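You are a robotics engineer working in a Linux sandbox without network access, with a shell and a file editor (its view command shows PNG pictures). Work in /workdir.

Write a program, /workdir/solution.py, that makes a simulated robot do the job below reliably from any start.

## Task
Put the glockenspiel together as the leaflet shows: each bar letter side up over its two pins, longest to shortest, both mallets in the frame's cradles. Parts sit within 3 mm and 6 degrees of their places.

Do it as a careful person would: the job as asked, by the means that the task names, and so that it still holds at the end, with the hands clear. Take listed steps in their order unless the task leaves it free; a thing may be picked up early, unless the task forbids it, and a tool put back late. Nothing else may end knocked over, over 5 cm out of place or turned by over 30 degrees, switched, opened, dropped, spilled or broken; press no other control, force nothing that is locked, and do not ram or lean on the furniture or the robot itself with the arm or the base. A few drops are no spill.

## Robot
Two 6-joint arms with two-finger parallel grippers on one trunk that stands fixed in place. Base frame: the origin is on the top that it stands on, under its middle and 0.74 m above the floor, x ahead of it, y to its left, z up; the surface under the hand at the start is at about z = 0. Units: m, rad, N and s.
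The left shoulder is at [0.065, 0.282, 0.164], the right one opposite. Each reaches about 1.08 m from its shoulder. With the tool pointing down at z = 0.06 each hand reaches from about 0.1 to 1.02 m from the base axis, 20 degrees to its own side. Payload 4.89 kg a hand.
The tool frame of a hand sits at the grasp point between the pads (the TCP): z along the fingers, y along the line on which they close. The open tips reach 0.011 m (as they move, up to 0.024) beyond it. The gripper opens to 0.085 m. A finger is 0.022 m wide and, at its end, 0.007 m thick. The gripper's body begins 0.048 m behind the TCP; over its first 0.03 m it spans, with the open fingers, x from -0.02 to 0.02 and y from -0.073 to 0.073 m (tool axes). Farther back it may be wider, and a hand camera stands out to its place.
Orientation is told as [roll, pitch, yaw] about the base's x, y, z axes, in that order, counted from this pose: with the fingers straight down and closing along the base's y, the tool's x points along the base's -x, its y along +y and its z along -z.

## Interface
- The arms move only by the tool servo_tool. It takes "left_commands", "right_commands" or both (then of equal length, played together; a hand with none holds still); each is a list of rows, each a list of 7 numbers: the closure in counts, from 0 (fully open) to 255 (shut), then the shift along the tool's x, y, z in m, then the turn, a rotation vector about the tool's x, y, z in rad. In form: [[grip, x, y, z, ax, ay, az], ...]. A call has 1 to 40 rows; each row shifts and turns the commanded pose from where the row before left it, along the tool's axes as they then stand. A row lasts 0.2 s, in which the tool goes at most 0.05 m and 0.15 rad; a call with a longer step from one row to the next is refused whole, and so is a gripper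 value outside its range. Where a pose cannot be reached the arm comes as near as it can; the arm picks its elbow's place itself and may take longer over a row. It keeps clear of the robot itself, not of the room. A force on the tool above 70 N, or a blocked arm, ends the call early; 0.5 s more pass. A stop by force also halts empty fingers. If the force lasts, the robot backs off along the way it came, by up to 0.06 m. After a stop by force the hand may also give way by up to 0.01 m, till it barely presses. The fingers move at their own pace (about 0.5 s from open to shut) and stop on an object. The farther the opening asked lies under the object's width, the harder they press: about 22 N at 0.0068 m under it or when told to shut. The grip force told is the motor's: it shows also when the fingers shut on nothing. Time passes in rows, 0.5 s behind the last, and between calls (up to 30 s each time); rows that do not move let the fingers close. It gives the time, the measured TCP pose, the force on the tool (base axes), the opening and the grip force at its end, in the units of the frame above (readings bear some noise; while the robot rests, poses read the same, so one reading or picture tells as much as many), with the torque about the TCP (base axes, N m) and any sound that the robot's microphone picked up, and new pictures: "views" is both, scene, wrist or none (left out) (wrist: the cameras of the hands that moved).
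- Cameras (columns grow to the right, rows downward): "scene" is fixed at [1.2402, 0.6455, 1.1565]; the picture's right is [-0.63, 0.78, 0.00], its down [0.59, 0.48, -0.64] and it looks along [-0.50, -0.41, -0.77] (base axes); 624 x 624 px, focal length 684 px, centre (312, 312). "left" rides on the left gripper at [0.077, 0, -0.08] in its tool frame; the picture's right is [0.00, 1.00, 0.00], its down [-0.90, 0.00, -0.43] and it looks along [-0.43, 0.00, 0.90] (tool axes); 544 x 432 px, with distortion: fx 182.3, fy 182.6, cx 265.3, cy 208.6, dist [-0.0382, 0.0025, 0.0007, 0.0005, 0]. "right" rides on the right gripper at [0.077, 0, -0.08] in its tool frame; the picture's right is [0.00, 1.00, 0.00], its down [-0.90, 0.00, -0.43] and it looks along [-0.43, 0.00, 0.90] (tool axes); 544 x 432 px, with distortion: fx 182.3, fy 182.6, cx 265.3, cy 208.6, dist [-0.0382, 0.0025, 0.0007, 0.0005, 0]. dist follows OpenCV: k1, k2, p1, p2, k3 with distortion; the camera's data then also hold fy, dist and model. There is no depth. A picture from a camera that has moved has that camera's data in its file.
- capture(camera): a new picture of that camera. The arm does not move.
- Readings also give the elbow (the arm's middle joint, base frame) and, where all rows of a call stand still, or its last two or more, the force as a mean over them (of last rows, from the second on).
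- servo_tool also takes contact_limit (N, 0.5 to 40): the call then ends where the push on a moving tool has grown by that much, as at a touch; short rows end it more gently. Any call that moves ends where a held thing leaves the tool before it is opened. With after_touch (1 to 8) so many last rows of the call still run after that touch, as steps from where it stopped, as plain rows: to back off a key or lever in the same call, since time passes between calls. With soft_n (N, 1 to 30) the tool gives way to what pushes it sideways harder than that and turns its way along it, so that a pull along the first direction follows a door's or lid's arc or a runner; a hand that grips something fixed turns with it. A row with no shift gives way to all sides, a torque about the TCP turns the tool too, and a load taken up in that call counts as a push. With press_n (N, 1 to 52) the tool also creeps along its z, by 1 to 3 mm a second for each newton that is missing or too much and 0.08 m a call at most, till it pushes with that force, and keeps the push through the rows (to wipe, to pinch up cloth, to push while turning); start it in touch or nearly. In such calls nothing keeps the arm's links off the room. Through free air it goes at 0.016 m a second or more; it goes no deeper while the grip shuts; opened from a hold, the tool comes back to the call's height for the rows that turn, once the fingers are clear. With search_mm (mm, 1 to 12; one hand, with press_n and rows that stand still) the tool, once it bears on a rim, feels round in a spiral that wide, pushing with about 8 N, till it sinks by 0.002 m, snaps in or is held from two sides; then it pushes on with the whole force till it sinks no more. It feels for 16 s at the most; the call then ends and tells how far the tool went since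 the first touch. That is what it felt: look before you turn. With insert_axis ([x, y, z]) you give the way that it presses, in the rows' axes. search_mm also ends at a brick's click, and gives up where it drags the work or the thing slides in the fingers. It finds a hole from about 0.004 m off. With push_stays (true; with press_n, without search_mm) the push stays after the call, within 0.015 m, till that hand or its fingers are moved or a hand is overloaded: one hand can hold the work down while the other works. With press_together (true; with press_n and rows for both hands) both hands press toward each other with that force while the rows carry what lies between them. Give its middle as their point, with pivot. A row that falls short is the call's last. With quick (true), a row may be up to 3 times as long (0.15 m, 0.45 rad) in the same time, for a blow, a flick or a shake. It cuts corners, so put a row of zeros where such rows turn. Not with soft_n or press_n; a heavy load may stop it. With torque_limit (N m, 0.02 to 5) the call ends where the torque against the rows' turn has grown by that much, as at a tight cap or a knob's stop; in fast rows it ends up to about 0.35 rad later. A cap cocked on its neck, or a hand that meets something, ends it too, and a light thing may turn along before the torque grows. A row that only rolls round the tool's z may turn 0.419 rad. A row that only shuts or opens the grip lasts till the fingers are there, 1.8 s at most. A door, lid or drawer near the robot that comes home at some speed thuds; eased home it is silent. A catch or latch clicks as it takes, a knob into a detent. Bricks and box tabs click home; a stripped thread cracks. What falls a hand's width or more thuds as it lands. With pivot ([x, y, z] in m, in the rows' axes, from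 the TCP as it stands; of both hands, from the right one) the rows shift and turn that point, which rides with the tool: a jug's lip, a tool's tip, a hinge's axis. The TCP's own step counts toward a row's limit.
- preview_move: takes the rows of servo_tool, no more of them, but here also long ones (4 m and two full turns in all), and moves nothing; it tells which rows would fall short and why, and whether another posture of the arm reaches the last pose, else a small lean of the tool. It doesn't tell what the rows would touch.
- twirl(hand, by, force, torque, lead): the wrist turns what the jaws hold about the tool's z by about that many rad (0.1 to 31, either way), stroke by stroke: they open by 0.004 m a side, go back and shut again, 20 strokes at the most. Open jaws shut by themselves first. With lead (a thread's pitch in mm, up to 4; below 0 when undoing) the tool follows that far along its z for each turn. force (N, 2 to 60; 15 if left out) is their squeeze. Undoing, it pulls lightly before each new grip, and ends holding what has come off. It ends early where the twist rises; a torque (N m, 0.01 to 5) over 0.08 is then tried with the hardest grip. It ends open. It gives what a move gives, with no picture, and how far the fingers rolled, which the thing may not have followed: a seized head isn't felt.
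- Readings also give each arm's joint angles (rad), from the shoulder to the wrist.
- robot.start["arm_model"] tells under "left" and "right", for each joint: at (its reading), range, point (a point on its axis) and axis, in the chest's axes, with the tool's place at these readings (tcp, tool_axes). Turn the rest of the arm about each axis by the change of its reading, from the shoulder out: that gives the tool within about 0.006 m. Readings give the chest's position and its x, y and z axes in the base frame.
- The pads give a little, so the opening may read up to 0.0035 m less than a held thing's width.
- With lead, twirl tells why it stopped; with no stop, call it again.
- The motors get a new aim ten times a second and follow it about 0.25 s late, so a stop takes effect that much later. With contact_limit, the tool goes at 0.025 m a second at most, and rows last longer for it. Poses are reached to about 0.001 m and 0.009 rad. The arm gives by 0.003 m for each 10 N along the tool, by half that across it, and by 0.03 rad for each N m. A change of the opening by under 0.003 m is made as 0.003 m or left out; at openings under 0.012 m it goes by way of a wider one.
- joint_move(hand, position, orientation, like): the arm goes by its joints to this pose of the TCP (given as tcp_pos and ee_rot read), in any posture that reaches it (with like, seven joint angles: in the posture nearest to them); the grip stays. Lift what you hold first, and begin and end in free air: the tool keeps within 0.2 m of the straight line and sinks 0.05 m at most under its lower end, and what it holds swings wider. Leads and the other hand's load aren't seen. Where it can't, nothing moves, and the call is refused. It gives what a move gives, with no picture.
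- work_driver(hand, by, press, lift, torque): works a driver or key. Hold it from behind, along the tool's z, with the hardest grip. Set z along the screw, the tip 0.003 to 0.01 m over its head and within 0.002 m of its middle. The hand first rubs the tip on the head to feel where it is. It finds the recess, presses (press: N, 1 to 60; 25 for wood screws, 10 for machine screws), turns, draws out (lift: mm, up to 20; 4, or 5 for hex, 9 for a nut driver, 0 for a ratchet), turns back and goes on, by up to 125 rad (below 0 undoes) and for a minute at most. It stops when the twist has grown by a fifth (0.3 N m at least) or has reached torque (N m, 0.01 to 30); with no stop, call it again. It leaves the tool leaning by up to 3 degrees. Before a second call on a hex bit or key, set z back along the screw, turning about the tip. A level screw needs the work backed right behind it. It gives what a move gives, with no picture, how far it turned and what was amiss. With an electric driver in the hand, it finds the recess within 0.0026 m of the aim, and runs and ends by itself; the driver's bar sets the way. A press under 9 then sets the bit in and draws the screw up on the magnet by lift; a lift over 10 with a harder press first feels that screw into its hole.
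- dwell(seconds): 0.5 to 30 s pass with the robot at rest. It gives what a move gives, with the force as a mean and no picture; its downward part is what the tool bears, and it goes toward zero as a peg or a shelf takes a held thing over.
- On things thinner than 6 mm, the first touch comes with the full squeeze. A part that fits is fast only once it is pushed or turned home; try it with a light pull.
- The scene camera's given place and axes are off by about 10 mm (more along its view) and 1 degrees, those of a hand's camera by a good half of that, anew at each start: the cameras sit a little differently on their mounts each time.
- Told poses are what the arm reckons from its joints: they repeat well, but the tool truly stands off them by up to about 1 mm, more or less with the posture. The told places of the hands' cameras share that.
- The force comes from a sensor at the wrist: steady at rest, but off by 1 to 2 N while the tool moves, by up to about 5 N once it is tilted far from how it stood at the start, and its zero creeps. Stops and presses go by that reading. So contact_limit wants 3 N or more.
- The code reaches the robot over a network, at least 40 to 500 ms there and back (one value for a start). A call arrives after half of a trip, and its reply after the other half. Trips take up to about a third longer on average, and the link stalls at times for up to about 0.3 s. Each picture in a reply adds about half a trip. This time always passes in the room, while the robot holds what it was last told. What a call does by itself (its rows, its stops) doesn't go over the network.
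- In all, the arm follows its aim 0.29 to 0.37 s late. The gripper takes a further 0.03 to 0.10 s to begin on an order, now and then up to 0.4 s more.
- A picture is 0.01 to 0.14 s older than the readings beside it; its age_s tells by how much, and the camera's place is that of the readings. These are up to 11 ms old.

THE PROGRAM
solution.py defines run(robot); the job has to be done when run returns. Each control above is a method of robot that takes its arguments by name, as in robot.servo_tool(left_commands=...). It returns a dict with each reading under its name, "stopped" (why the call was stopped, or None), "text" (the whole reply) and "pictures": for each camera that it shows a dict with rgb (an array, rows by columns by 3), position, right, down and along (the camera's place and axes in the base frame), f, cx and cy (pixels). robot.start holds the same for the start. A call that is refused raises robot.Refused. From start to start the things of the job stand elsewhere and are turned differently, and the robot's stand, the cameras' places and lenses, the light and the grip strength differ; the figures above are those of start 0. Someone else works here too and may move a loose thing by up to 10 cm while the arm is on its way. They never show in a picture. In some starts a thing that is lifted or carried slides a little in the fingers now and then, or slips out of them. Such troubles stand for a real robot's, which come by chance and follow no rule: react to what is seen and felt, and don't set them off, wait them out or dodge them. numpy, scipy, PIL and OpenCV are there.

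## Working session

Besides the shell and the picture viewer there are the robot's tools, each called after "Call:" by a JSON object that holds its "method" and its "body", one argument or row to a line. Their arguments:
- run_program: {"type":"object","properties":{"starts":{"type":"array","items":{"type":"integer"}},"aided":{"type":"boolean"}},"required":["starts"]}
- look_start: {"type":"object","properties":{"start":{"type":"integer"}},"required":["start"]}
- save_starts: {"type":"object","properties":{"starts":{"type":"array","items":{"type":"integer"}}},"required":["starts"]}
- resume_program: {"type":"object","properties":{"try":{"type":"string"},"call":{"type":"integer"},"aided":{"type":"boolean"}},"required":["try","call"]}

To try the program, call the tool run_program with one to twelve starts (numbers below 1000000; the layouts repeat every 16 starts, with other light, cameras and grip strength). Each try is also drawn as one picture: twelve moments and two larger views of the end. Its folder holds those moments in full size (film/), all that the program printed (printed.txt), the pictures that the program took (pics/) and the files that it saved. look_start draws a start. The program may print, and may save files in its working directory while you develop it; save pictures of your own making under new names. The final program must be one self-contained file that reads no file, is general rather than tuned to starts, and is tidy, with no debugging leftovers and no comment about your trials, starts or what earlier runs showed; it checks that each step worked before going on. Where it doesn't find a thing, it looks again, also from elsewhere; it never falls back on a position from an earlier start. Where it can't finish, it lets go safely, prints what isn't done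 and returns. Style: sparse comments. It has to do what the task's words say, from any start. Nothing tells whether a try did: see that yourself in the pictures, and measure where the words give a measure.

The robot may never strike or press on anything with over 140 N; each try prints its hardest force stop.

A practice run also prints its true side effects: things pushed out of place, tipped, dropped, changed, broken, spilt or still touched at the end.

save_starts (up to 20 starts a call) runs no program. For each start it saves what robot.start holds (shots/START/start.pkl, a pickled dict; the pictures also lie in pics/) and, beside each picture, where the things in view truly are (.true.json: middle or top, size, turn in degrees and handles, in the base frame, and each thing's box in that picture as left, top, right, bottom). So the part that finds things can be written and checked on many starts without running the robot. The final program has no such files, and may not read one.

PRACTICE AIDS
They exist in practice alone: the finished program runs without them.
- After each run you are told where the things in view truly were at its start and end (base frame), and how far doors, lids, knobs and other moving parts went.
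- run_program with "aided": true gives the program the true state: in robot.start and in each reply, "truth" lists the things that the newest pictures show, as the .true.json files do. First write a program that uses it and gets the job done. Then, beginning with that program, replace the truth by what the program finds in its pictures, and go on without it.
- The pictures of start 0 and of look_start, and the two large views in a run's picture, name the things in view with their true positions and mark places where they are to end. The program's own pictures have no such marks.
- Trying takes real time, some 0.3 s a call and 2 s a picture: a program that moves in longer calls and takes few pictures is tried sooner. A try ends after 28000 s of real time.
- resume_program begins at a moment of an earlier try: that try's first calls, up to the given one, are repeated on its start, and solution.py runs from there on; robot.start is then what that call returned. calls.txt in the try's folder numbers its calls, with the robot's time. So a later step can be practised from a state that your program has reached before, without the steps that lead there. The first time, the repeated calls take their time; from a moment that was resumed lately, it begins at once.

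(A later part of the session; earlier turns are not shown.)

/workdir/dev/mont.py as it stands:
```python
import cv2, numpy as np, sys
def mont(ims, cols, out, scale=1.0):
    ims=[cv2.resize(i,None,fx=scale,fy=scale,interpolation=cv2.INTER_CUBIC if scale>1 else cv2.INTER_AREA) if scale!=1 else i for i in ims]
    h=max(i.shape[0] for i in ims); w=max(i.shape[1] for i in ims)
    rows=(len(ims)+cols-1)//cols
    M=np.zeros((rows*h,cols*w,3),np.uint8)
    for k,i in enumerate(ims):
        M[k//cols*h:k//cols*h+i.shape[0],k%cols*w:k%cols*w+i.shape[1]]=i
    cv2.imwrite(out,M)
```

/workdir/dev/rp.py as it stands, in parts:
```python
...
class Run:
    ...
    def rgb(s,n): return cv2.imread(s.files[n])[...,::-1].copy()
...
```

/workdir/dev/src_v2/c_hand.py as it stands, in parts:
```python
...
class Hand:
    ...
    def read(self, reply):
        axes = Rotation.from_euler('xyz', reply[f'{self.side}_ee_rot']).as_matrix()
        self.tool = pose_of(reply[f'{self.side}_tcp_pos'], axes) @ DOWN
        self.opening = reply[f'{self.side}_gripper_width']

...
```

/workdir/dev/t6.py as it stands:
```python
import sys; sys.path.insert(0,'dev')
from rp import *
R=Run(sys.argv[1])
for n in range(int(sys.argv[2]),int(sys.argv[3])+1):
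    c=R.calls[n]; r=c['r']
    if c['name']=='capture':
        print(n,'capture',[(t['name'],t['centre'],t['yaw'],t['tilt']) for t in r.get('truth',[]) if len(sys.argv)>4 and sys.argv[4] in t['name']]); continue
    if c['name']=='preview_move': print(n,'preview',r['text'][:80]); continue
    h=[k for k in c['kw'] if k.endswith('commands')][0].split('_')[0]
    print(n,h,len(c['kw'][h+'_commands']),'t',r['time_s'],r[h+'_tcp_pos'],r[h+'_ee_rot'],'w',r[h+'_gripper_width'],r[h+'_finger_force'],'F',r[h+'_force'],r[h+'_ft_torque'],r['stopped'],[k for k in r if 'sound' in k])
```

Call:
{"method": "run_program", "body": {
  "starts": [48,49,50,51],
  "aided": true
}}

```text
start 48: the program ran to its end; ended at 4920 s after 2172 calls; force stops 3, the hardest at 70 N; side effects: none; picture: runs/017_start48/film.png
truly, at the start (base frame, m): glockenspiel frame middle [0.464, 0.093, 0.031], turned 90.0 degrees; long red tone bar middle [0.451, -0.264, 0.023], turned -175.0 degrees; long orange tone bar middle [0.441, 0.467, 0.023], turned 176.0 degrees; long yellow tone bar middle [0.595, -0.251, 0.023], turned -175.0 degrees; long green tone bar middle [0.584, 0.457, 0.023], turned 176.0 degrees; long teal tone bar middle [0.356, -0.272, 0.023], turned -175.0 degrees; long blue tone bar middle [0.499, -0.26, 0.023], turned -175.0 degrees; long purple tone bar middle [0.488, 0.463, 0.023], turned 176.0 degrees; short red tone bar middle [0.404, -0.268, 0.023], turned -175.0 degrees; short orange tone bar middle [0.345, 0.474, 0.023], turned 176.0 degrees; short yellow tone bar middle [0.643, -0.247, 0.023], turned -175.0 degrees; short green tone bar middle [0.393, 0.47, 0.023], turned 176.0 degrees; short teal tone bar middle [0.536, 0.46, 0.023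], turned 176.0 degrees; short blue tone bar middle [0.547, -0.256, 0.023], turned -175.0 degrees; red-headed mallet middle [0.638, 0.086, 0.031], turned 96.0 degrees; red-headed mallet middle [0.601, 0.083, 0.031], turned -84.0 degrees
truly, at the end (base frame, m): glockenspiel frame middle [0.464, 0.094, 0.031], turned 90.0 degrees; long red tone bar middle [0.428, -0.086, 0.048], turned 90.0 degrees; long orange tone bar middle [0.455, 0.139, 0.048], turned -90.0 degrees; long yellow tone bar middle [0.453, -0.065, 0.056], turned -1.0 degrees; long green tone bar middle [0.428, 0.005, 0.048], turned 90.0 degrees; long teal tone bar middle [0.427, 0.034, 0.048], turned 91.0 degrees; long blue tone bar middle [0.428, 0.063, 0.048], turned 91.0 degrees; long purple tone bar middle [0.428, 0.095, 0.048], turned 90.0 degrees; short red tone bar middle [0.428, 0.124, 0.053], turned 90.0 degrees; short orange tone bar middle [0.428, 0.154, 0.053], turned 90.0 degrees; short yellow tone bar middle [0.428, 0.183, 0.048], turned 91.0 degrees; short green tone bar middle [0.428, 0.214, 0.048], turned 91.0 degrees; short teal tone bar middle [0.428, 0.243, 0.048], turned 91.0 degrees; short blue tone bar middle [0.428, 0.273, 0.048], turned 90.0 degrees; red-headed mallet middle [0.55, 0.094, 0.032], turned 90.0 degrees; red-headed mallet middle [0.601, 0.084, 0.031], turned -84.0 degrees
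Not in place: long orange bar, long yellow bar, short red bar, inner mallet.
cpu 1418.5

start 49: the program ran to its end; ended at 6773 s after 2857 calls; force stops 1, the hardest at 70 N; side effects: none; picture: runs/017_start49/film.png
truly, at the start (base frame, m): glockenspiel frame middle [0.448, 0.013, 0.031], turned 90.0 degrees; long red tone bar middle [0.455, -0.32, 0.023], turned -178.0 degrees; long orange tone bar middle [0.473, 0.389, 0.023], turned 165.0 degrees; long yellow tone bar middle [0.599, -0.316, 0.023], turned -178.0 degrees; long green tone bar middle [0.612, 0.352, 0.023], turned 165.0 degrees; long teal tone bar middle [0.359, -0.322, 0.023], turned -178.0 degrees; long blue tone bar middle [0.503, -0.318, 0.023], turned -178.0 degrees; long purple tone bar middle [0.519, 0.377, 0.023], turned 165.0 degrees; short red tone bar middle [0.407, -0.321, 0.023], turned -178.0 degrees; short orange tone bar middle [0.38, 0.414, 0.023], turned 165.0 degrees; short yellow tone bar middle [0.647, -0.315, 0.023], turned -178.0 degrees; short green tone bar middle [0.426, 0.402, 0.023], turned 165.0 degrees; short teal tone bar middle [0.566, 0.364, 0.023], turned 165.0 degrees; short blue tone bar middle [0.551, -0.317, 0.023], turned -178.0 degrees; red-headed mallet middle [0.646, 0.006, 0.031], turned 89.0 degrees; red-headed mallet middle [0.609, 0.006, 0.031], turned -91.0 degrees
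truly, at the end (base frame, m): glockenspiel frame middle [0.448, 0.022, 0.031], turned 90.0 degrees; long red tone bar middle [0.411, -0.159, 0.048], turned 90.0 degrees; long orange tone bar middle [0.411, -0.129, 0.048], turned 89.0 degrees; long yellow tone bar middle [0.411, -0.099, 0.048], turned 90.0 degrees; long green tone bar middle [0.528, 0.005, 0.02], turned 144.0 degrees; long teal tone bar middle [0.411, -0.039, 0.048], turned 90.0 degrees; long blue tone bar middle [0.411, -0.009, 0.048], turned 89.0 degrees; long purple tone bar middle [0.433, 0.065, 0.048], turned 90.0 degrees; short red tone bar middle [0.412, 0.06, 0.06], turned 90.0 degrees; short orange tone bar middle [0.413, 0.082, 0.052], turned 90.0 degrees; short yellow tone bar middle [0.413, 0.111, 0.048], turned 89.0 degrees; short green tone bar middle [0.412, 0.141, 0.048], turned 89.0 degrees; short teal tone bar middle [0.412, 0.171, 0.048], turned 90.0 degrees; short blue tone bar middle [0.411, 0.202, 0.048], turned 88.0 degrees; red-headed mallet middle [0.533, 0.021, 0.034], turned 90.0 degrees; red-headed mallet middle [0.502, 0.019, 0.035], turned -90.0 degrees
Not in place: long green bar, long purple bar, short red bar, short orange bar.
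cpu 1419.0

start 50: the program ran to its end; ended at 1677 s after 741 calls; force stops 1, the hardest at 70 N; side effects: none; picture: runs/017_start50/film.png
truly, at the start (base frame, m): glockenspiel frame middle [0.449, 0.015, 0.031], turned 89.0 degrees; long red tone bar middle [0.456, -0.318, 0.023], turned -179.0 degrees; long orange tone bar middle [0.41, 0.386, 0.023], turned 180.0 degrees; long yellow tone bar middle [0.6, -0.316, 0.023], turned -179.0 degrees; long green tone bar middle [0.554, 0.386, 0.023], turned 180.0 degrees; long teal tone bar middle [0.36, -0.32, 0.023], turned -179.0 degrees; long blue tone bar middle [0.504, -0.318, 0.023], turned -179.0 degrees; long purple tone bar middle [0.458, 0.386, 0.023], turned 180.0 degrees; short red tone bar middle [0.408, -0.319, 0.023], turned -179.0 degrees; short orange tone bar middle [0.314, 0.387, 0.023], turned 180.0 degrees; short yellow tone bar middle [0.648, -0.315, 0.023], turned -179.0 degrees; short green tone bar middle [0.362, 0.387, 0.023], turned 180.0 degrees; short teal tone bar middle [0.506, 0.386, 0.023], turned 180.0 degrees; short blue tone bar middle [0.552, -0.317, 0.023], turned -179.0 degrees; red-headed mallet middle [0.651, 0.045, 0.031], turned 95.0 degrees; red-headed mallet middle [0.614, 0.043, 0.031], turned -85.0 degrees
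truly, at the end (base frame, m): glockenspiel frame middle [0.449, 0.015, 0.031], turned 89.0 degrees; long red tone bar middle [0.41, -0.165, 0.048], turned 90.0 degrees; long orange tone bar middle [0.411, -0.12, 0.048], turned -91.0 degrees; long yellow tone bar middle [0.411, -0.104, 0.052], turned 89.0 degrees; long green tone bar middle [0.525, 0.102, 0.02], turned 118.0 degrees; long teal tone bar middle [0.411, -0.088, 0.052], turned -91.0 degrees; long blue tone bar middle [0.493, -0.21, 0.003], turned 90.0 degrees; long purple tone bar middle [0.434, 0.329, 0.011], turned 91.0 degrees; short red tone bar middle [0.413, 0.045, 0.048], turned 89.0 degrees; short orange tone bar middle [0.413, 0.076, 0.048], turned 89.0 degrees; short yellow tone bar middle [0.414, 0.105, 0.048], turned 89.0 degrees; short green tone bar middle [0.413, 0.136, 0.048], turned 89.0 degrees; short teal tone bar middle [0.414, 0.166, 0.048], turned 88.0 degrees; short blue tone bar middle [0.415, 0.196, 0.048], turned 89.0 degrees; red-headed mallet middle [0.534, 0.016, 0.033], turned 90.0 degrees; red-headed mallet middle [0.503, 0.015, 0.033], turned -91.0 degrees
Not in place: long orange bar, long green bar, long teal bar, long blue bar, long purple bar.
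cpu 294.8

start 51: the program ran to its end; ended at 1115 s after 504 calls; force stops 0; side effects: none; picture: runs/017_start51/film.png
truly, at the start (base frame, m): glockenspiel frame middle [0.449, -0.012, 0.031], turned 90.0 degrees; long red tone bar middle [0.457, -0.355, 0.023], turned -174.0 degrees; long orange tone bar middle [0.397, 0.366, 0.023], turned -176.0 degrees; long yellow tone bar middle [0.6, -0.341, 0.023], turned -174.0 degrees; long green tone bar middle [0.541, 0.376, 0.023], turned -176.0 degrees; long teal tone bar middle [0.361, -0.364, 0.023], turned -174.0 degrees; long blue tone bar middle [0.505, -0.35, 0.023], turned -174.0 degrees; long purple tone bar middle [0.445, 0.369, 0.023], turned -176.0 degrees; short red tone bar middle [0.409, -0.359, 0.023], turned -174.0 degrees; short orange tone bar middle [0.301, 0.36, 0.023], turned -176.0 degrees; short yellow tone bar middle [0.648, -0.336, 0.023], turned -174.0 degrees; short green tone bar middle [0.349, 0.363, 0.023], turned -176.0 degrees; short teal tone bar middle [0.493, 0.373, 0.023], turned -176.0 degrees; short blue tone bar middle [0.552, -0.345, 0.023], turned -174.0 degrees; red-headed mallet middle [0.636, -0.005, 0.031], turned 84.0 degrees; red-headed mallet middle [0.599, -0.001, 0.031], turned -96.0 degrees
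truly, at the end (base frame, m): glockenspiel frame middle [0.449, -0.012, 0.031], turned 90.0 degrees; long red tone bar middle [0.414, -0.191, 0.048], turned 90.0 degrees; long orange tone bar middle [0.413, -0.162, 0.048], turned 92.0 degrees; long yellow tone bar middle [0.413, -0.133, 0.048], turned 90.0 degrees; long green tone bar middle [0.413, -0.102, 0.048], turned 91.0 degrees; long teal tone bar middle [0.412, -0.073, 0.048], turned 91.0 degrees; long blue tone bar middle [0.412, -0.043, 0.048], turned 90.0 degrees; long purple tone bar middle [0.412, -0.013, 0.048], turned 90.0 degrees; short red tone bar middle [0.412, 0.018, 0.048], turned 90.0 degrees; short orange tone bar middle [0.411, 0.047, 0.048], turned 92.0 degrees; short yellow tone bar middle [0.412, 0.078, 0.048], turned 90.0 degrees; short green tone bar middle [0.412, 0.108, 0.048], turned 90.0 degrees; short teal tone bar middle [0.411, 0.138, 0.048], turned 90.0 degrees; short blue tone bar middle [0.535, -0.291, 0.011], turned 101.0 degrees; red-headed mallet middle [0.534, -0.012, 0.032], turned 90.0 degrees; red-headed mallet middle [0.503, -0.011, 0.032], turned -90.0 degrees
Not in place: short blue bar.
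cpu 188.0
```

```bash
cd /workdir && cat > dev/drs.py <<'EOF'
"""Each forced or natural drop: where the part came to lie and how it ended."""
import sys; sys.path.insert(0,'dev')
from rp import *
import re
for k in sys.argv[1:]:
  for d in sorted(glob.glob('runs/%03d_start%s'%(int(k.split(':')[0]),(k.split(':')+['*'])[1]))):
    R=Run(d[5:8]+':'+d.split('start')[1]); N=open(d+'/notes.txt').read().splitlines(); cur=''; print(d)
    for i,l in enumerate(N):
        m=re.match(r'\[(\d+)\] ((?:long|short|inner|outer) \w+)',l)
        if m: cur=m[2]; continue
        if 'LOST' in l:
            n=int(l.split(']')[0][1:]); name=cur if 'mallet' not in cur else 'mallet'
            tr=None
            for c in range(n,n+12):
                if c in R.calls and R.calls[c]['name']=='capture':
                    tr=[(t['centre'],t['yaw'],t['tilt']) for t in R.calls[c]['r'].get('truth',[]) if name in t['name']]
                    if tr: break
            rest=[]
            for l2 in N[i+1:]:
                if re.match(r'\[(\d+)\] ((?:long|short|inner|outer) \w+)',l2) or 'LOST' in l2 or 'inspect' in l2: break
                w=l2.split('] ',1)[1].split()[0]
                if w in('survey','search','blocked','held','touch'): rest.append(w[:2]+('0' if l2.endswith('[]') else ''))
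            print(' ',n,cur,l.split('[')[-1],tr,' '.join(rest)[:70])
EOF
python dev/drs.py 17
```

```text
runs/017_start48
  28 long red  0.4415 -0.1921  0.11  ] [([0.446, -0.221, 0.022], 156.0, 12)] su
  39 long red  0.4555 -0.1765  0.1097] [([0.448, -0.216, 0.021], 154.0, 12)] su
  50 long red  0.4448 -0.1969  0.1096] [([0.447, -0.215, 0.021], 154.0, 12)] su he
  76 long orange 0.4353 0.1981 0.1101] [([0.444, 0.337, 0.003], 92.0, 0)] su bl bl
  94 long orange  0.4265 -0.0174  0.1106] [([0.446, 0.134, 0.055], -97.0, 129)] su0 se su0 se0 se su0 se su0 se su0 se su
  156 long yellow  0.5834 -0.2357  0.1101] [([0.595, -0.251, 0.023], -175.0, 0)] su
  167 long yellow  0.4275 -0.0263  0.0893] [([0.452, -0.067, 0.056], 3.0, 90)] su0 se su0 se su0 se0 se su0 se su0 se0 se su0 se su0 se su0 se su0
  274 long teal  0.4282 -0.0433  0.1098] [([0.422, -0.144, 0.003], 83.0, 0)] su bl bl he
runs/017_start49
  43 long orange 0.459  0.2639 0.11  ] [([0.464, 0.316, 0.02], 133.0, 18)] su he
  69 long yellow  0.534  -0.2424  0.1099] [([0.557, -0.25, 0.022], 128.0, 20)] su
  80 long yellow  0.5225 -0.2104  0.1103] [([0.553, -0.245, 0.023], 102.0, 9)] su he
  106 long green 0.6044 0.3347 0.1104] [([0.614, 0.351, 0.023], 168.0, 0)] su
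  117 long green 0.4592 0.0266 0.1106] [([0.524, 0.158, 0.012], 88.0, 0)] su
  128 long green 0.4802 0.0708 0.1097] [([0.523, 0.153, 0.012], 79.0, 0)] su
  139 long green  0.4388 -0.0192  0.1103] [([0.525, 0.157, 0.012], 58.0, 0)] su0 se su
  160 long green  0.4103 -0.0752  0.0952] [([0.446, 0.0, 0.048], 91.0, 0)] su
  171 long green  0.3863 -0.0749  0.0887] [([0.446, -0.009, 0.056], -171.0, 90)] su0 se su0 se su0 se su0 se su0 se0 se0 se0 se su0 se su0 se su0
  256 long teal  0.3595 -0.3219  0.0578] [([0.359, -0.322, 0.023], -178.0, 0)] su he
  540 long blue  0.5003 -0.292   0.1102] [([0.501, -0.312, 0.023], 175.0, 0)] su
  632 long purple 0.5126 0.3622 0.1103] [([0.523, 0.376, 0.023], 162.0, 0)] su he to he to he to he to he to su he to he to he to he to he to su
  720 long purple 0.5145 0.3778 0.0571] [([0.517, 0.377, 0.023], 166.0, 0)] su he to he to he to he to he to su he to he to he to he to he to
  790 long purple 0.4498 0.1477 0.1107] [([0.432, 0.062, 0.055], 90.0, 43)] su0 se su
  1057 short orange 0.3995 0.0819 0.0945] [([0.411, 0.071, 0.061], 89.0, 44)] su bl su bl su bl su he he to he to he to su su
  1169 short yellow  0.6478 -0.3136  0.0575] [([0.647, -0.315, 0.023], -177.0, 0)] su he he
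  2595 short red 0.4124 0.0475 0.0973] [([0.412, 0.06, 0.06], 90.0, 33)] su bl su bl su bl su bl su bl su bl su bl su
runs/017_start50
  43 long orange  0.4072 -0.1335  0.0904] [([0.411, -0.12, 0.048], -92.0, 180)] su
  72 long green  0.4106 -0.0738  0.1078] [([0.481, 0.096, 0.045], -177.0, 83)] su0 se su0 se su0 se0 se su0 se0 se0 se0 se su0 se0 se su0
  146 long teal  0.4124 -0.0442  0.0887] [([0.411, -0.088, 0.052], -91.0, 155)] su
  159 long blue  0.4893 -0.2686  0.1103] [([0.499, -0.296, 0.023], 158.0, 0)] su
  170 long blue  0.411  -0.0132  0.1107] [([0.493, -0.21, 0.003], 90.0, 0)] su0 se su bl
  204 long purple 0.4162 0.0521 0.1102] [([0.434, 0.329, 0.011], 91.0, 0)] su bl su bl bl bl bl bl bl
  270 short red  0.4124 -0.263   0.1099] [([0.413, -0.291, 0.023], 151.0, 12)] su he
  316 short orange 0.4129 0.3564 0.1108] [([0.404, 0.265, 0.003], 104.0, 0)] su he to he to he to he
runs/017_start51
  73 long green 0.535  0.3527 0.1094] [([0.54, 0.376, 0.023], -176.0, 0)] su he
  128 long purple 0.442  0.3363 0.1097] [([0.443, 0.369, 0.023], -176.0, 0)] su
  139 long purple 0.435  0.2588 0.1096] [([0.436, 0.305, 0.018], 149.0, 12)] su he
  224 short teal 0.4464 0.2374 0.1093] [([0.462, 0.284, 0.011], 121.0, 0)] su he
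  250 short blue  0.5319 -0.2691  0.1097] [([0.535, -0.291, 0.011], 101.0, 0)] su bl bl bl bl bl bl bl
  309 inner mallet  0.5033 -0.0362  0.0883] [([0.636, -0.005, 0.031], 84.0, 14), ([0.564, -0.01, 0.007], -91.0, 77)] su
  320 inner mallet  0.503  -0.036   0.0872] [([0.636, -0.005, 0.031], 84.0, 14), ([0.557, -0.008, 0.007], -90.0, 90)] su bl su bl su
  355 inner mallet  0.503  -0.0242  0.0873] [([0.636, -0.005, 0.031], 84.0, 14), ([0.561, -0.007, 0.007], -88.0, 55)] su he to su
```

View /workdir/runs/017_start50/film.png

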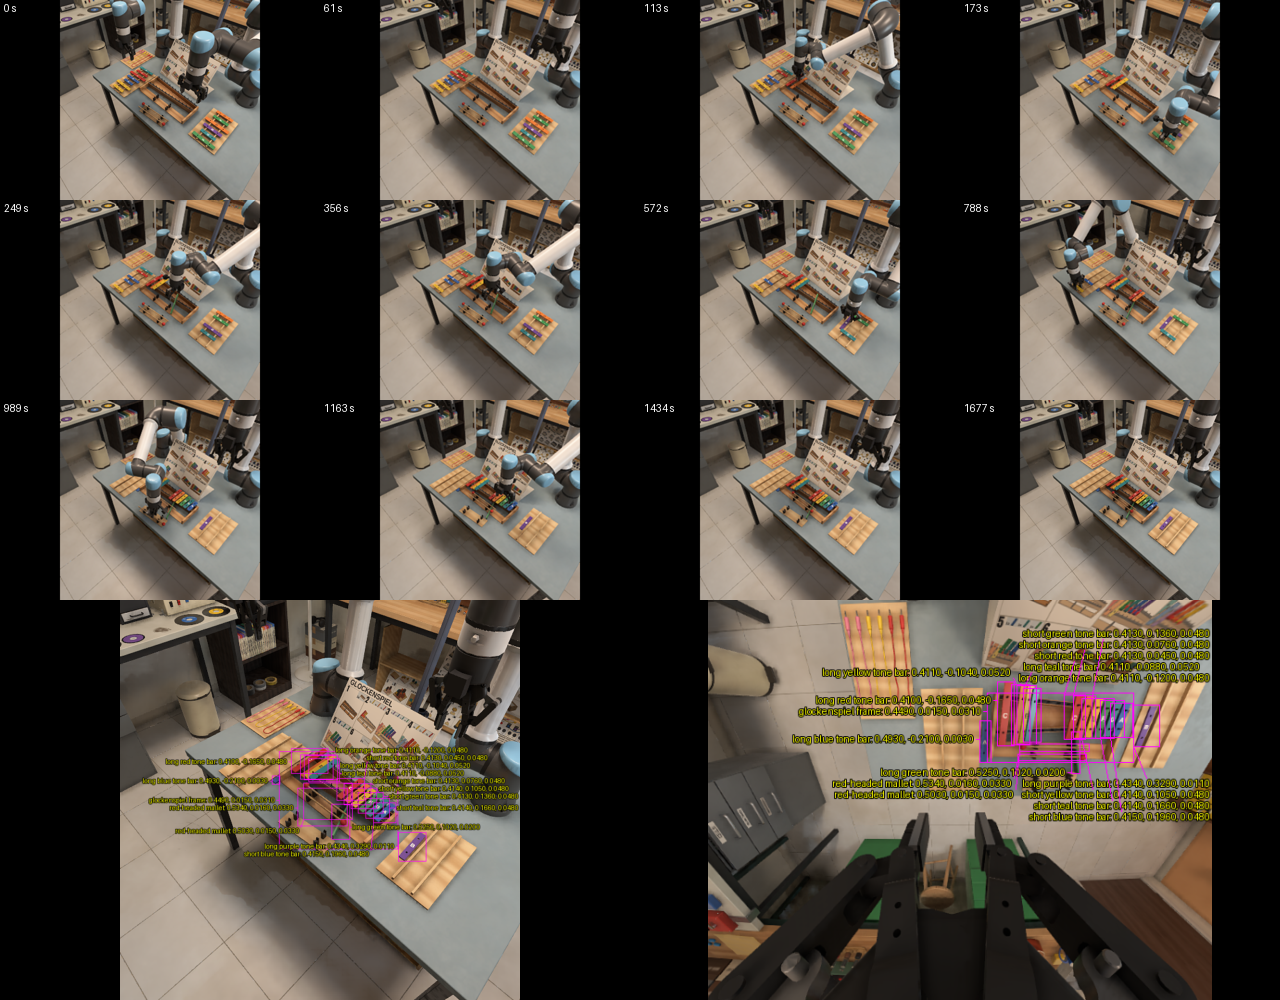

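```bash
cd /workdir && awk -F'[][]' '$2>=250 && $2<=300' runs/017_start51/notes.txt | cut -c1-200 | head -40; echo; awk -F'[][]' '$2>=170 && $2<=225' runs/017_start50/notes.txt | cut -c1-220 | head -40; echo;  awk -F'[][]' '$2>=76 && $2<=94' runs/017_start48/notes.txt | cut -c1-220 | head -20; awk -F'[][]' '$2>=274 && $2<=300' runs/017_start48/notes.txt | cut -c1-220 | head -20; grep -h "STOP" runs/017_*/notes.txt | grep -v "changed by as much" | grep -v "left the tool" | cut -c1-200
```

```text
[250]   FORCED 9 29 [ 0.532 -0.269  0.11 ] 0.0
[250]   LOST 0.0 [ 0.5319 -0.2691  0.1097]
[256]   survey short blue bar [((1.0), [0.5346, -0.2908, 0.0111], (-2.945), (0.003), (0.01)), ((1.0), [0.5346, -0.2908, 0.011], (-2.946), (0.002), (-0.0)), ((1.0), [0.5347, -0.2909, 0.011], (-2.945), 
[256]     letter [0.86 0.37 0.   0.  ]
[256]   astray? [[-39.86, 151.56, -7.3], [-40.16, 154.79, -7.27]] [ 0.008 -0.003  0.187]
[256]   astray? [[-39.86, 151.56, -7.3], [-40.16, 154.79, -7.27]] [ 0.008 -0.003  0.187]
[256]   grasp right -0.0 0.0 0.013 0.036 -0.0
[258]    STOP stopped in row 5 (right hand): the force on the tool changed by as much as was asked; the commanded pose now lies on the row's line, as far along as the tool got
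[258]   blocked 0.01710406598855812
[260]   grasp right -0.0 0.0 0.013 0.03 0.012
[262]   glance 0.97 [ 0.1 -0.   0.2 -1.2 -1.4 -3.8]
[262]     letter [0.89 0.37 0.   0.  ]
[262]   astray? [[-39.83, 151.61, -7.25], [-40.12, 154.77, -7.25]] [0.    0.    0.183]
[262]   astray? [[-39.83, 151.61, -7.25], [-40.12, 154.77, -7.25]] [0.    0.    0.183]
[262]   grasp right -0.0 0.0 0.013 0.03 0.012
[264]    STOP stopped in row 4 (right hand): the force on the tool changed by as much as was asked; the commanded pose now lies on the row's line, as far along as the tool got
[264]   blocked 0.017323827453746908
[266]   grasp right -0.0 0.0 0.013 0.03 -0.012
[268]   glance 1.0 [-0.  -0.3  0.7  1.2 -1.7  1.5]
[268]     letter [0.89 0.38 0.   0.  ]
[268]   astray? [[-39.82, 151.5, -7.12], [-40.12, 154.69, -7.12]] [0.    0.    0.185]
[268]   astray? [[-39.82, 151.5, -7.12], [-40.12, 154.69, -7.12]] [0.    0.    0.185]
[268]   grasp right -0.0 0.0 0.013 0.03 -0.012
[270]    STOP stopped in row 4 (right hand): the force on the tool changed by as much as was asked; the commanded pose now lies on the row's line, as far along as the tool got
[270]   blocked 0.016762053845879095
[272]   grasp right -0.0 0.0 0.013 0.03 0.024
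[274]   glance 1.0 [ 0.3  0.3 -0.3  0.1  1.3 -0.2]
[274]     letter [0.87 0.36 0.   0.  ]
[274]   astray? [[-39.73, 151.61, -7.19], [-40.03, 154.8, -7.19]] [0.    0.    0.185]
[274]   astray? [[-39.73, 151.61, -7.19], [-40.03, 154.8, -7.19]] [0.    0.    0.185]
[274]   grasp right -0.0 0.0 0.013 0.03 0.024
[276]    STOP stopped in row 4 (right hand): the force on the tool changed by as much as was asked; the commanded pose now lies on the row's line, as far along as the tool got
[276]   blocked 0.017305190056788475
[278]   grasp right -0.0 0.0 0.013 0.03 -0.024
[280]   glance 1.0 [-0.  -0.1  0.2 -0.2 -8.  -0.9]
[280]     letter [0.91 0.37 0.   0.  ]
[280]   astray? [[-39.73, 151.58, -7.15], [-40.02, 154.76, -7.15]] [0.    0.    0.184]
[280]   astray? [[-39.73, 151.58, -7.15], [-40.02, 154.76, -7.15]] [0.    0.    0.184]
[280]   grasp right -0.0 0.0 0.013 0.03 -0.024
[282]    STOP stopped in row 4 (right hand): the force on the tool changed by as much as was asked; the commanded pose now lies on the row's line, as far along as the tool got

[170]   FORCED 14 21 [ 0.411 -0.013  0.111] 0.0
[170]   LOST 0.0 [ 0.411  -0.0132  0.1107]
[176]   survey long blue bar []
[178]   search long blue bar [[0.493, -0.21, 0.0]]
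[184]   survey long blue bar [((0.99), [0.4933, -0.2104, 0.0034], (0.011), (-0.004), (-0.02)), ((0.99), [0.4933, -0.2105, 0.0034], (0.012), (-0.003), (-0.05)), ((0.99), [0.4933, -0.2104, 0.0034], (0.01), (-0.002), (0.01)
[184]     letter [0.36 0.78 0.   0.  ]
[184]   astray? [[-27.74, 65.28, -8.85], [-27.74, 65.65, -8.78]] [ 0.024 -0.004  0.015]
[184]   astray? [[-27.74, 65.28, -8.85], [-27.74, 65.65, -8.78]] [ 0.024 -0.004  0.015]
[184]   grasp right -0.0 0.0 0.013 0.036 0.0
[185]    SHORT [ -0.3   3.9 -10.7 -21.3  -2.2   1.4] [ 0.493 -0.209  0.043]
[185]   grasp right -0.0 0.0 0.013 0.03 0.012
[186]    SHORT [ 0.6 -4.1  9.7 24.6  2.8  2.3] [ 0.481 -0.21   0.065]
[187]   glance 0.94 [ 0.5 -0.6  0.2 -0.1  2.5 -4.3]
[187]     letter [0.71 0.37 0.   0.  ]
[187]   astray? [[-27.58, 65.17, -8.78], [-27.58, 65.43, -8.78]] [0.    0.    0.011]
[187]   astray? [[-27.58, 65.17, -8.78], [-27.58, 65.43, -8.78]] [0.    0.    0.011]
[187]   grasp right -0.0 0.0 0.013 0.03 0.012
[189]    STOP stopped in row 2 (right hand): the force on the tool changed by as much as was asked; the commanded pose now lies on the row's line, as far along as the tool got
[189]   blocked 0.025147107198272695
[191]   grasp right -0.0 0.0 0.013 0.03 -0.012
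[193]   glance 1.0 [-0.1  0.3  0.   1.3  0.5 -0.5]
[193]     letter [0.87 0.4  0.   0.  ]
[193]   astray? [[-27.6, 65.26, -8.77], [-27.6, 65.51, -8.77]] [0.   0.   0.01]
[193]   astray? [[-27.6, 65.26, -8.77], [-27.6, 65.51, -8.77]] [0.   0.   0.01]
[193]   grasp right -0.0 0.0 0.013 0.03 -0.012
[194]    SHORT [ -0.2   7.5 -15.5 -33.   -3.9  -7.4] [ 0.505 -0.21   0.043]
[194]   grasp right -0.0 0.0 0.013 0.03 0.024
[195]    SHORT [ 0.8 -6.5 13.8 32.   4.1  4.6] [ 0.469 -0.21   0.066]
[196]   glance 0.96 [ 0.2 -0.4 -0.1 -1.3  3.6  2.8]
[196]     letter [0.29 0.02 0.   0.  ]
[196]   astray? [[-27.52, 65.1, -9.99], [-27.53, 65.43, -9.99]] [3.142 0.021 0.   ]
[196]   astray? [[-27.52, 65.1, -9.99], [-27.53, 65.43, -9.99]] [3.142 0.021 0.   ]
[196] long purple bar
[196]   grasp left 0.06 0.0 0.013 0.036 0.001
[199]   glance 1.0 [-0.3  0.4 -0.2  0.7 -3.9  2.2]
[199]     letter [0.91 0.74 0.   0.  ]
[199]   astray? [[-3.64, -135.05, -4.97], [-26.96, -111.84, -4.97]] [0.    0.    1.576]
[199]   astray? [[-3.64, -135.05, -4.97], [-26.96, -111.84, -4.97]] [0.    0.    1.576]
[199]   grasp left 0.06 0.0 0.013 0.036 0.001
[204]   FORCED 16 24 [0.416 0.052 0.11 ] 0.0

[76]   FORCED 14 28 [0.435 0.198 0.11 ] 0.0
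[76]   LOST 0.0 [0.4353 0.1981 0.1101]
[82]   survey long orange bar [((1.0), [0.4445, 0.3362, 0.0039], (0.031), (-0.002), (0.0)), ((1.0), [0.4445, 0.3362, 0.0039], (0.031), (-0.002), (-0.01)), ((1.0), [0.4445, 0.3362, 0.0039], (0.031), (-0.003), (0.0))]
[82]     letter [0.74 0.9  0.   0.  ]
[82]   astray? [[-6.26, -131.24, -8.75], [-6.27, -130.46, -8.71]] [-0.    -0.002  0.026]
[82]   astray? [[-6.26, -131.24, -8.75], [-6.27, -130.46, -8.71]] [-0.    -0.002  0.026]
[82]   grasp left 0.0 0.0 0.013 0.036 0.0
[84]    STOP stopped in row 6 (left hand): the force on the tool changed by as much as was asked; the commanded pose now lies on the row's line, as far along as the tool got
[84]   blocked 0.010204931716758486
[86]   grasp left 0.0 0.0 0.013 0.03 0.012
[88]   glance 1.0 [ 0.3 -0.2  0.5  0.6 -6.4 -3.1]
[88]     letter [0.73 0.67 0.   0.  ]
[88]   astray? [[-6.14, -131.27, -8.63], [-6.15, -130.58, -8.63]] [0.    0.    0.023]
[88]   astray? [[-6.14, -131.27, -8.63], [-6.15, -130.58, -8.63]] [0.    0.    0.023]
[88]   grasp left 0.0 0.0 0.013 0.03 0.012
[90]    STOP stopped in row 8 (left hand): the force on the tool changed by as much as was asked; the commanded pose now lies on the row's line, as far along as the tool got
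[90]   blocked 0.004929828865058397
[94]   FORCED 7 15 [ 0.426 -0.017  0.111] 0.0
[94]   LOST 0.0 [ 0.4265 -0.0174  0.1106]
[274]    TEXT heard: thud
[274]   FORCED 15 23 [ 0.428 -0.043  0.11 ] 0.0
[274]   LOST 0.0 [ 0.4282 -0.0433  0.1098]
[280]   survey long teal bar [((0.97), [0.4216, -0.1441, 0.0037], (-0.121), (-0.004), (0.01)), ((0.97), [0.4216, -0.1442, 0.0037], (3.021), (0.004), (-0.01)), ((0.97), [0.4217, -0.1442, 0.0035], (3.02), (0.004), (0.01))]
[280]     letter [0.62 0.77 0.   0.  ]
[280]   astray? [[2.19, 60.52, -8.79], [1.99, 57.24, -8.73]] [-0.015 -0.003 -0.126]
[280]   astray? [[2.19, 60.52, -8.79], [1.99, 57.24, -8.73]] [-0.015 -0.003 -0.126]
[280]   grasp right 0.0 0.0 0.013 0.036 0.0
[281]    STOP stopped in row 16 (right hand): the force on the tool passed its limit at 70 N (the readings are from after the stop); the commanded pose is now the measured one
[281]   grasp right 0.0 0.0 0.013 0.03 0.012
[283]   glance 0.99 [ 0.2 -0.1  0.3 -0.8 -0.   1.3]
[283]     letter [0.75 0.56 0.   0.  ]
[283]   astray? [[2.27, 60.46, -8.71], [2.07, 57.21, -8.71]] [ 0.     0.    -0.125]
[283]   astray? [[2.27, 60.46, -8.71], [2.07, 57.21, -8.71]] [ 0.     0.    -0.125]
[283]   grasp right 0.0 0.0 0.013 0.03 0.012
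[284]    STOP stopped in row 2 (right hand): the force on the tool passed its limit at 70 N (the readings are from after the stop); the commanded pose is now the measured one
[284]   grasp right 0.0 0.0 0.013 0.03 -0.012
[286]   glance 0.94 [ 0.2  0.1 -0.3 -0.2 -5.8 -0. ]
[286]     letter [0.76 0.6  0.   0.  ]
[286]   astray? [[2.36, 60.49, -8.77], [2.15, 57.24, -8.77]] [ 0.     0.    -0.125]
[281]    STOP stopped in row 16 (right hand): the force on the tool passed its limit at 70 N (the readings are from after the stop); the commanded pose is now the measured one
[284]    STOP stopped in row 2 (right hand): the force on the tool passed its limit at 70 N (the readings are from after the stop); the commanded pose is now the measured one
[293]    STOP stopped in row 2 (right hand): the force on the tool passed its limit at 70 N (the readings are from after the stop); the commanded pose is now the measured one
[1038]    STOP stopped in row 1 (left hand): the force on the tool passed its limit at 70 N (the readings are from after the stop); the commanded pose is now the measured one
[684]    STOP stopped in row 15 (right hand): the force on the tool passed its limit at 70 N (the readings are from after the stop); the commanded pose is now the measured one
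```

```bash
cd /workdir && cat > /tmp/v1.py <<'EOF'
import sys; sys.path.insert(0,'dev')
from rp import *
ims=[]
for k,n in (('17:51',250),('17:50',204),('17:50',170),('17:48',76),('17:48',94),('17:48',167),('17:50',72),('17:50',43),('17:50',146)):
    R=Run(k); ns=[m for m in R.looks if m>n][:3]
    im=R.rgb(ns[1])[...,::-1][40:300,100:440]
    ims.append(cv2.resize(im,None,fx=1.45,fy=1.45,interpolation=cv2.INTER_CUBIC))
cv2.imwrite('v/a.png',np.vstack([np.hstack(ims[i:i+3]) for i in (0,3,6)]))
EOF
python /tmp/v1.py
```

```text
(no output)
```

View /workdir/v/a.png

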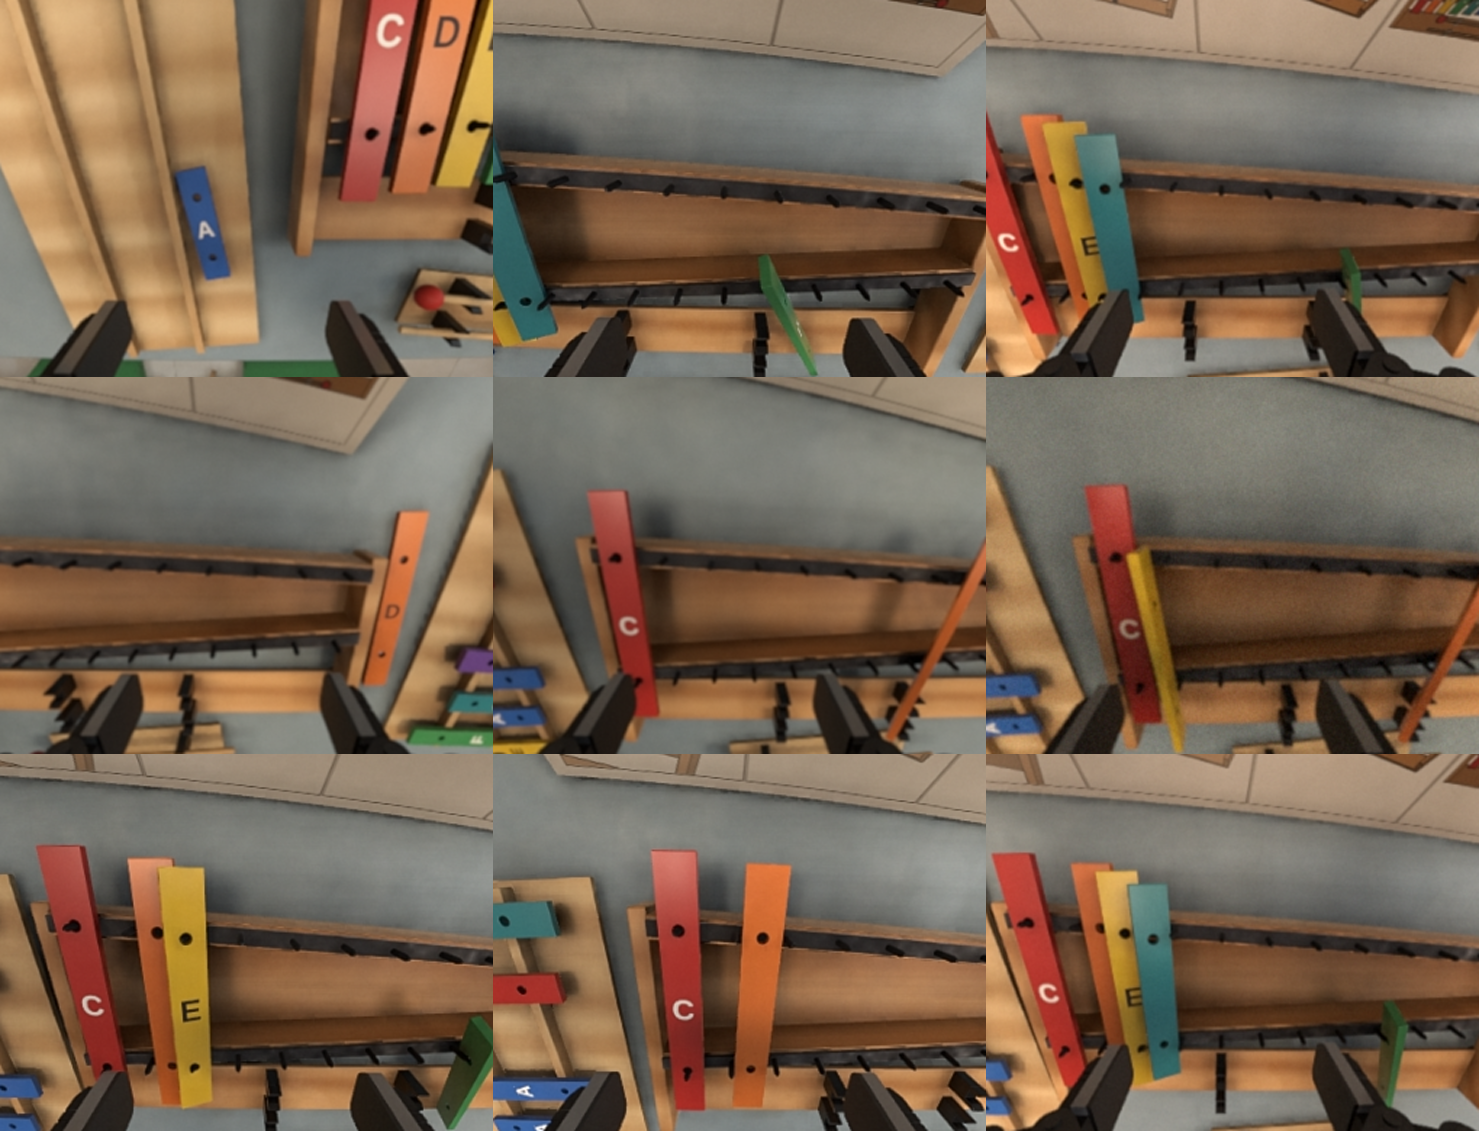

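```bash
cd /workdir && grep -B3 -A1 "LOST" runs/009_start10/notes.txt runs/016_start3[278]/notes.txt | cut -c1-210; python dev/t6.py 16:32 158 163 | cut -c1-220;  python dev/t6.py 16:38 202 207| cut -c1-220; python dev/t6.py 16:37 24 38| cut -c1-220; grep -h "held" runs/01[56]*/notes.txt runs/009*/notes.txt | awk '{ if ($3<0.85) print }' | wc -l
```

```text
runs/009_start10/notes.txt-[20]   examine long red bar 1.0 [-0.5  0.4 -0.5  0.9 -1.   1.4] {'side': (76, 76), 'end': (14, 14), 'hole': (16, 16), 'other hole': (16, 16)}
runs/009_start10/notes.txt-[20]   home? [  26.1  155.1  -24.8   -5.8    6.1 1478.1]
runs/009_start10/notes.txt-[25]    STOP stopped in row 4 (right hand): the held thing left the tool; the commanded pose is now the measured one
runs/009_start10/notes.txt:[25]   LOST 0.0 [ 0.4173 -0.3423  0.1102]
runs/009_start10/notes.txt-[28]   examine long red bar 0.34 [  0.   -0.1   0.    0.2 -29.  -24.9] {'side': (17, 76), 'end': (3, 14), 'hole': (4, 16), 'other hole': (8, 16)}
--
runs/016_start32/notes.txt-[157]   astray? [[-60.45, 133.85, -4.86], [-82.16, 153.87, -4.86]] [0.    0.    1.651]
runs/016_start32/notes.txt-[157]   grasp right -0.0 0.0 0.014 0.036 0.0
runs/016_start32/notes.txt-[162]    STOP stopped in row 16 (right hand): the held thing left the tool; the commanded pose is now the measured one
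runs/016_start32/notes.txt:[162]   LOST 0.0 [ 0.5778 -0.1173  0.1099]
runs/016_start32/notes.txt-[168]   survey short yellow bar [((1.0), [0.6037, -0.1667, 0.0109], (-2.961), (-0.0), (0.0)), ((1.0), [0.6037, -0.1667, 0.0109], (-2.961), (0.0), (-0.01)), ((1.0), [0.6037, -0.1668, 0
--
runs/016_start37/notes.txt-[23]   astray? [[10.85, 33.93, -5.01], [-22.52, 65.79, -5.01]] [0.    0.    1.617]
runs/016_start37/notes.txt-[23]   grasp right -0.0 0.0 0.014 0.036 0.0
runs/016_start37/notes.txt-[27]    STOP stopped in row 3 (right hand): the held thing left the tool; the commanded pose is now the measured one
runs/016_start37/notes.txt:[27]   LOST 0.0 [ 0.4199 -0.3066  0.0565]
runs/016_start37/notes.txt-[33]   survey long red bar [((1.0), [0.4189, -0.3062, 0.0232], (1.607), (0.003), (0.03)), ((1.0), [0.419, -0.3062, 0.0231], (1.606), (0.003), (0.01)), ((1.0), [0.4189, -0.3062, 0.0232
--
runs/016_start37/notes.txt-[33]   astray? [[11.12, 33.95, -4.83], [-22.39, 65.79, -4.88]] [-0.027 -0.025  1.622]
runs/016_start37/notes.txt-[33]   grasp right -0.0 0.0 0.014 0.036 0.0
runs/016_start37/notes.txt-[38]    STOP stopped in row 4 (right hand): the held thing left the tool; the commanded pose is now the measured one
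runs/016_start37/notes.txt:[38]   LOST 0.0 [ 0.4183 -0.2951  0.1102]
runs/016_start37/notes.txt-[44]   survey long red bar [((1.0), [0.4251, -0.3059, 0.023], (-1.523), (-0.004), (-0.03)), ((1.0), [0.4251, -0.3059, 0.0231], (-1.523), (-0.005), (-0.04)), ((1.0), [0.4251, -0.3059, 
--
runs/016_start38/notes.txt-[201]   grasp right -0.0 0.0 0.014 0.036 0.0
runs/016_start38/notes.txt-[206]    STOP stopped in row 15 (right hand): the held thing left the tool; the commanded pose is now the measured one
runs/016_start38/notes.txt-[206]    TEXT heard: thud
runs/016_start38/notes.txt:[206]   LOST 0.0 [ 0.4931 -0.1719  0.1094]
runs/016_start38/notes.txt-[212]   survey short blue bar [((1.0), [0.4966, -0.1933, 0.0109], (-2.902), (-0.004), (0.01)), ((1.0), [0.4966, -0.1933, 0.0109], (-2.903), (-0.002), (-0.01)), ((1.0), [0.4966, -0.193
158 right 2 t 331.9 [0.6435, -0.2477, 0.0624] [-0.003, -0.001, 1.658] w 0.0364 0.0 F [0.3, -0.1, 0.7] [0.03, 0.07, 0.03] None []
159 right 8 t 334.4 [0.6433, -0.2475, 0.037] [-0.003, -0.001, 1.66] w 0.0364 0.0 F [-0.2, 0.0, 0.2] [0.02, -0.02, 0.04] None []
160 right 3 t 336.1 [0.6433, -0.2475, 0.037] [-0.003, -0.001, 1.66] w 0.022 43.1 F [-0.5, 0.2, -0.1] [-0.02, -0.06, 0.03] None []
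161 right 3 t 337.6 [0.6432, -0.2476, 0.0569] [-0.003, -0.001, 1.658] w 0.022 42.9 F [0.1, 0.4, -0.4] [-0.05, 0.03, 0.0] None []
162 right 27 t 341.6 [0.5778, -0.1173, 0.1099] [0.0, 0.0, 0.002] w 0.0 35.1 F [0.8, 0.8, -0.2] [-0.09, 0.13, 0.03] stopped in row 16 (right hand): the held thing left the tool; the commanded pose is now the measured one 
163 right 14 t 345.8 [0.5779, -0.1172, 0.1305] [0.004, 0.0, 1.571] w 0.0853 0.0 F [0.5, 0.0, 0.2] [0.01, 0.09, 0.0] None []
202 right 2 t 396.5 [0.5056, -0.2603, 0.0623] [0.002, 0.0, 1.601] w 0.0365 0.0 F [-0.1, -0.2, 0.5] [0.03, -0.04, 0.02] None []
203 right 8 t 398.9 [0.5056, -0.2603, 0.0371] [0.0, 0.0, 1.601] w 0.0365 0.0 F [0.0, -0.2, 0.5] [0.03, -0.02, 0.05] None []
204 right 3 t 400.4 [0.5056, -0.2603, 0.0372] [0.0, 0.0, 1.601] w 0.022 41.0 F [0.6, -0.2, 1.1] [0.02, 0.07, 0.05] None []
205 right 3 t 401.8 [0.5051, -0.2604, 0.0565] [0.0, 0.0, 1.601] w 0.022 40.9 F [0.2, 0.2, -0.5] [-0.02, 0.02, 0.01] None []
206 right 27 t 405.3 [0.4931, -0.1719, 0.1094] [-0.007, 0.002, -0.028] w 0.0 33.3 F [0.5, -0.2, 0.5] [0.03, 0.05, 0.03] stopped in row 15 (right hand): the held thing left the tool; the commanded pose is now the measured
207 right 14 t 409.5 [0.4931, -0.1716, 0.1301] [-0.003, 0.0, -1.569] w 0.0851 0.1 F [0.3, -0.2, -0.2] [0.04, -0.01, 0.01] None []
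24 right 2 t 63.9 [0.42, -0.3066, 0.0621] [0.0, 0.004, 1.599] w 0.036 0.1 F [-0.1, -0.6, 0.3] [0.08, 0.0, 0.0] None []
25 right 8 t 66.2 [0.42, -0.3064, 0.0361] [0.0, 0.004, 1.599] w 0.036 0.0 F [-0.1, -0.3, 0.2] [0.04, -0.02, -0.01] None []
26 right 3 t 67.7 [0.42, -0.3064, 0.0361] [0.0, 0.002, 1.608] w 0.022 28.7 F [-0.1, 0.0, 0.3] [0.03, -0.02, -0.01] None []
27 right 3 t 69.2 [0.4199, -0.3066, 0.0565] [0.0, 0.003, 1.608] w 0.0 24.0 F [0.1, 0.2, -0.3] [-0.01, 0.03, -0.05] stopped in row 3 (right hand): the held thing left the tool; the commanded pose is now the measured one [
28 right 5 t 70.9 [0.4199, -0.3064, 0.1298] [0.0, -0.004, 1.572] w 0.0852 0.0 F [0.9, -0.4, -0.5] [0.06, 0.14, -0.04] None []
29 capture []
30 right 13 t 74.3 [0.4198, -0.3064, 0.1295] [0.0, 0.002, -0.003] w 0.0852 0.0 F [0.3, -0.1, 0.1] [0.01, 0.03, -0.04] None []
31 capture []
32 right 13 t 77.7 [0.4197, -0.3063, 0.1298] [-0.002, 0.002, -1.567] w 0.0852 0.0 F [0.4, -0.3, -0.1] [0.05, 0.09, -0.04] None []
33 capture []
34 right 27 t 90.3 [0.4202, -0.3064, 0.0623] [0.031, 0.0, 1.606] w 0.036 0.0 F [0.0, -0.4, 0.3] [0.09, 0.0, -0.04] None []
35 right 8 t 92.6 [0.4194, -0.3067, 0.037] [0.031, 0.0, 1.606] w 0.036 0.1 F [0.5, -0.3, 0.1] [0.06, 0.09, 0.0] None []
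36 right 3 t 94.1 [0.4194, -0.3067, 0.037] [0.031, 0.0, 1.606] w 0.022 28.7 F [0.2, -0.1, 0.5] [0.04, 0.05, -0.02] None []
37 right 3 t 95.5 [0.4192, -0.3065, 0.0569] [0.031, 0.0, 1.606] w 0.022 28.9 F [-0.2, -0.2, -1.2] [0.04, 0.0, -0.05] None []
38 right 19 t 97.0 [0.4183, -0.2951, 0.1102] [0.035, 0.0, 1.376] w 0.0 22.4 F [0.3, -0.8, -0.6] [0.12, 0.05, -0.03] stopped in row 4 (right hand): the held thing left the tool; the commanded pose is now the measured one 
15
```

```bash
cd /workdir && ls -t dev | head -30 | tr '\n' ' '; grep -l "def run" dev/*.py; echo; cat $(grep -l "def run" dev/*.py | grep -v rec.py | xargs ls -t | head -1); python - <<'EOF'
import sys; sys.path.insert(0,'dev')
from rp import *
R=Run('17:51'); c=R.calls[252]; print(c['r'].keys()); print(c['r']['truth'][:2])
EOF
```

```text
drs.py drops.py lf4.py src_v2 rec.py ms.py ed.py push4.py x_look.py arm.py t6.py sumr.py t8.py src_old data.py push3.py push2.py push.py lf5.py arm2.py leaves.pkl lf3.py lf2.py lf.py x2.py t7.py x1.py ev.py rp.py t5.py dev/e1.py
dev/e2.py
dev/rec.py
dev/x1.py
dev/x2.py
dev/x_look.py

def run(robot):
    def go(p, o):
        try:
            robot.joint_move(hand='right', position=p, orientation=o)
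            robot.capture(camera='right')
        except robot.Refused as e:
            print(e)
    go([0.22, 0.10, 0.42], [0.0, -0.5, 1.57])
    go([0.13, 0.08, 0.40], [0.0, -0.5, 1.57])
    go([0.30, 0.15, 0.36], [0.0, -0.5, 2.0])
dict_keys(['stopped', 'text', 'taken', 'truth'])
[{'name': 'glockenspiel frame', 'centre': [0.449, -0.012, 0.031], 'size': [0.424, 0.192, 0.061], 'yaw': 90.0, 'tilt': 0, 'foot_top_z': [0.0, 0.061]}, {'name': 'long red tone bar', 'centre': [0.414, -0.191, 0.048], 'size': [0.022, 0.173, 0.006], 'yaw': 90.0, 'tilt': 0, 'foot_top_z': [0.045, 0.051]}]
```

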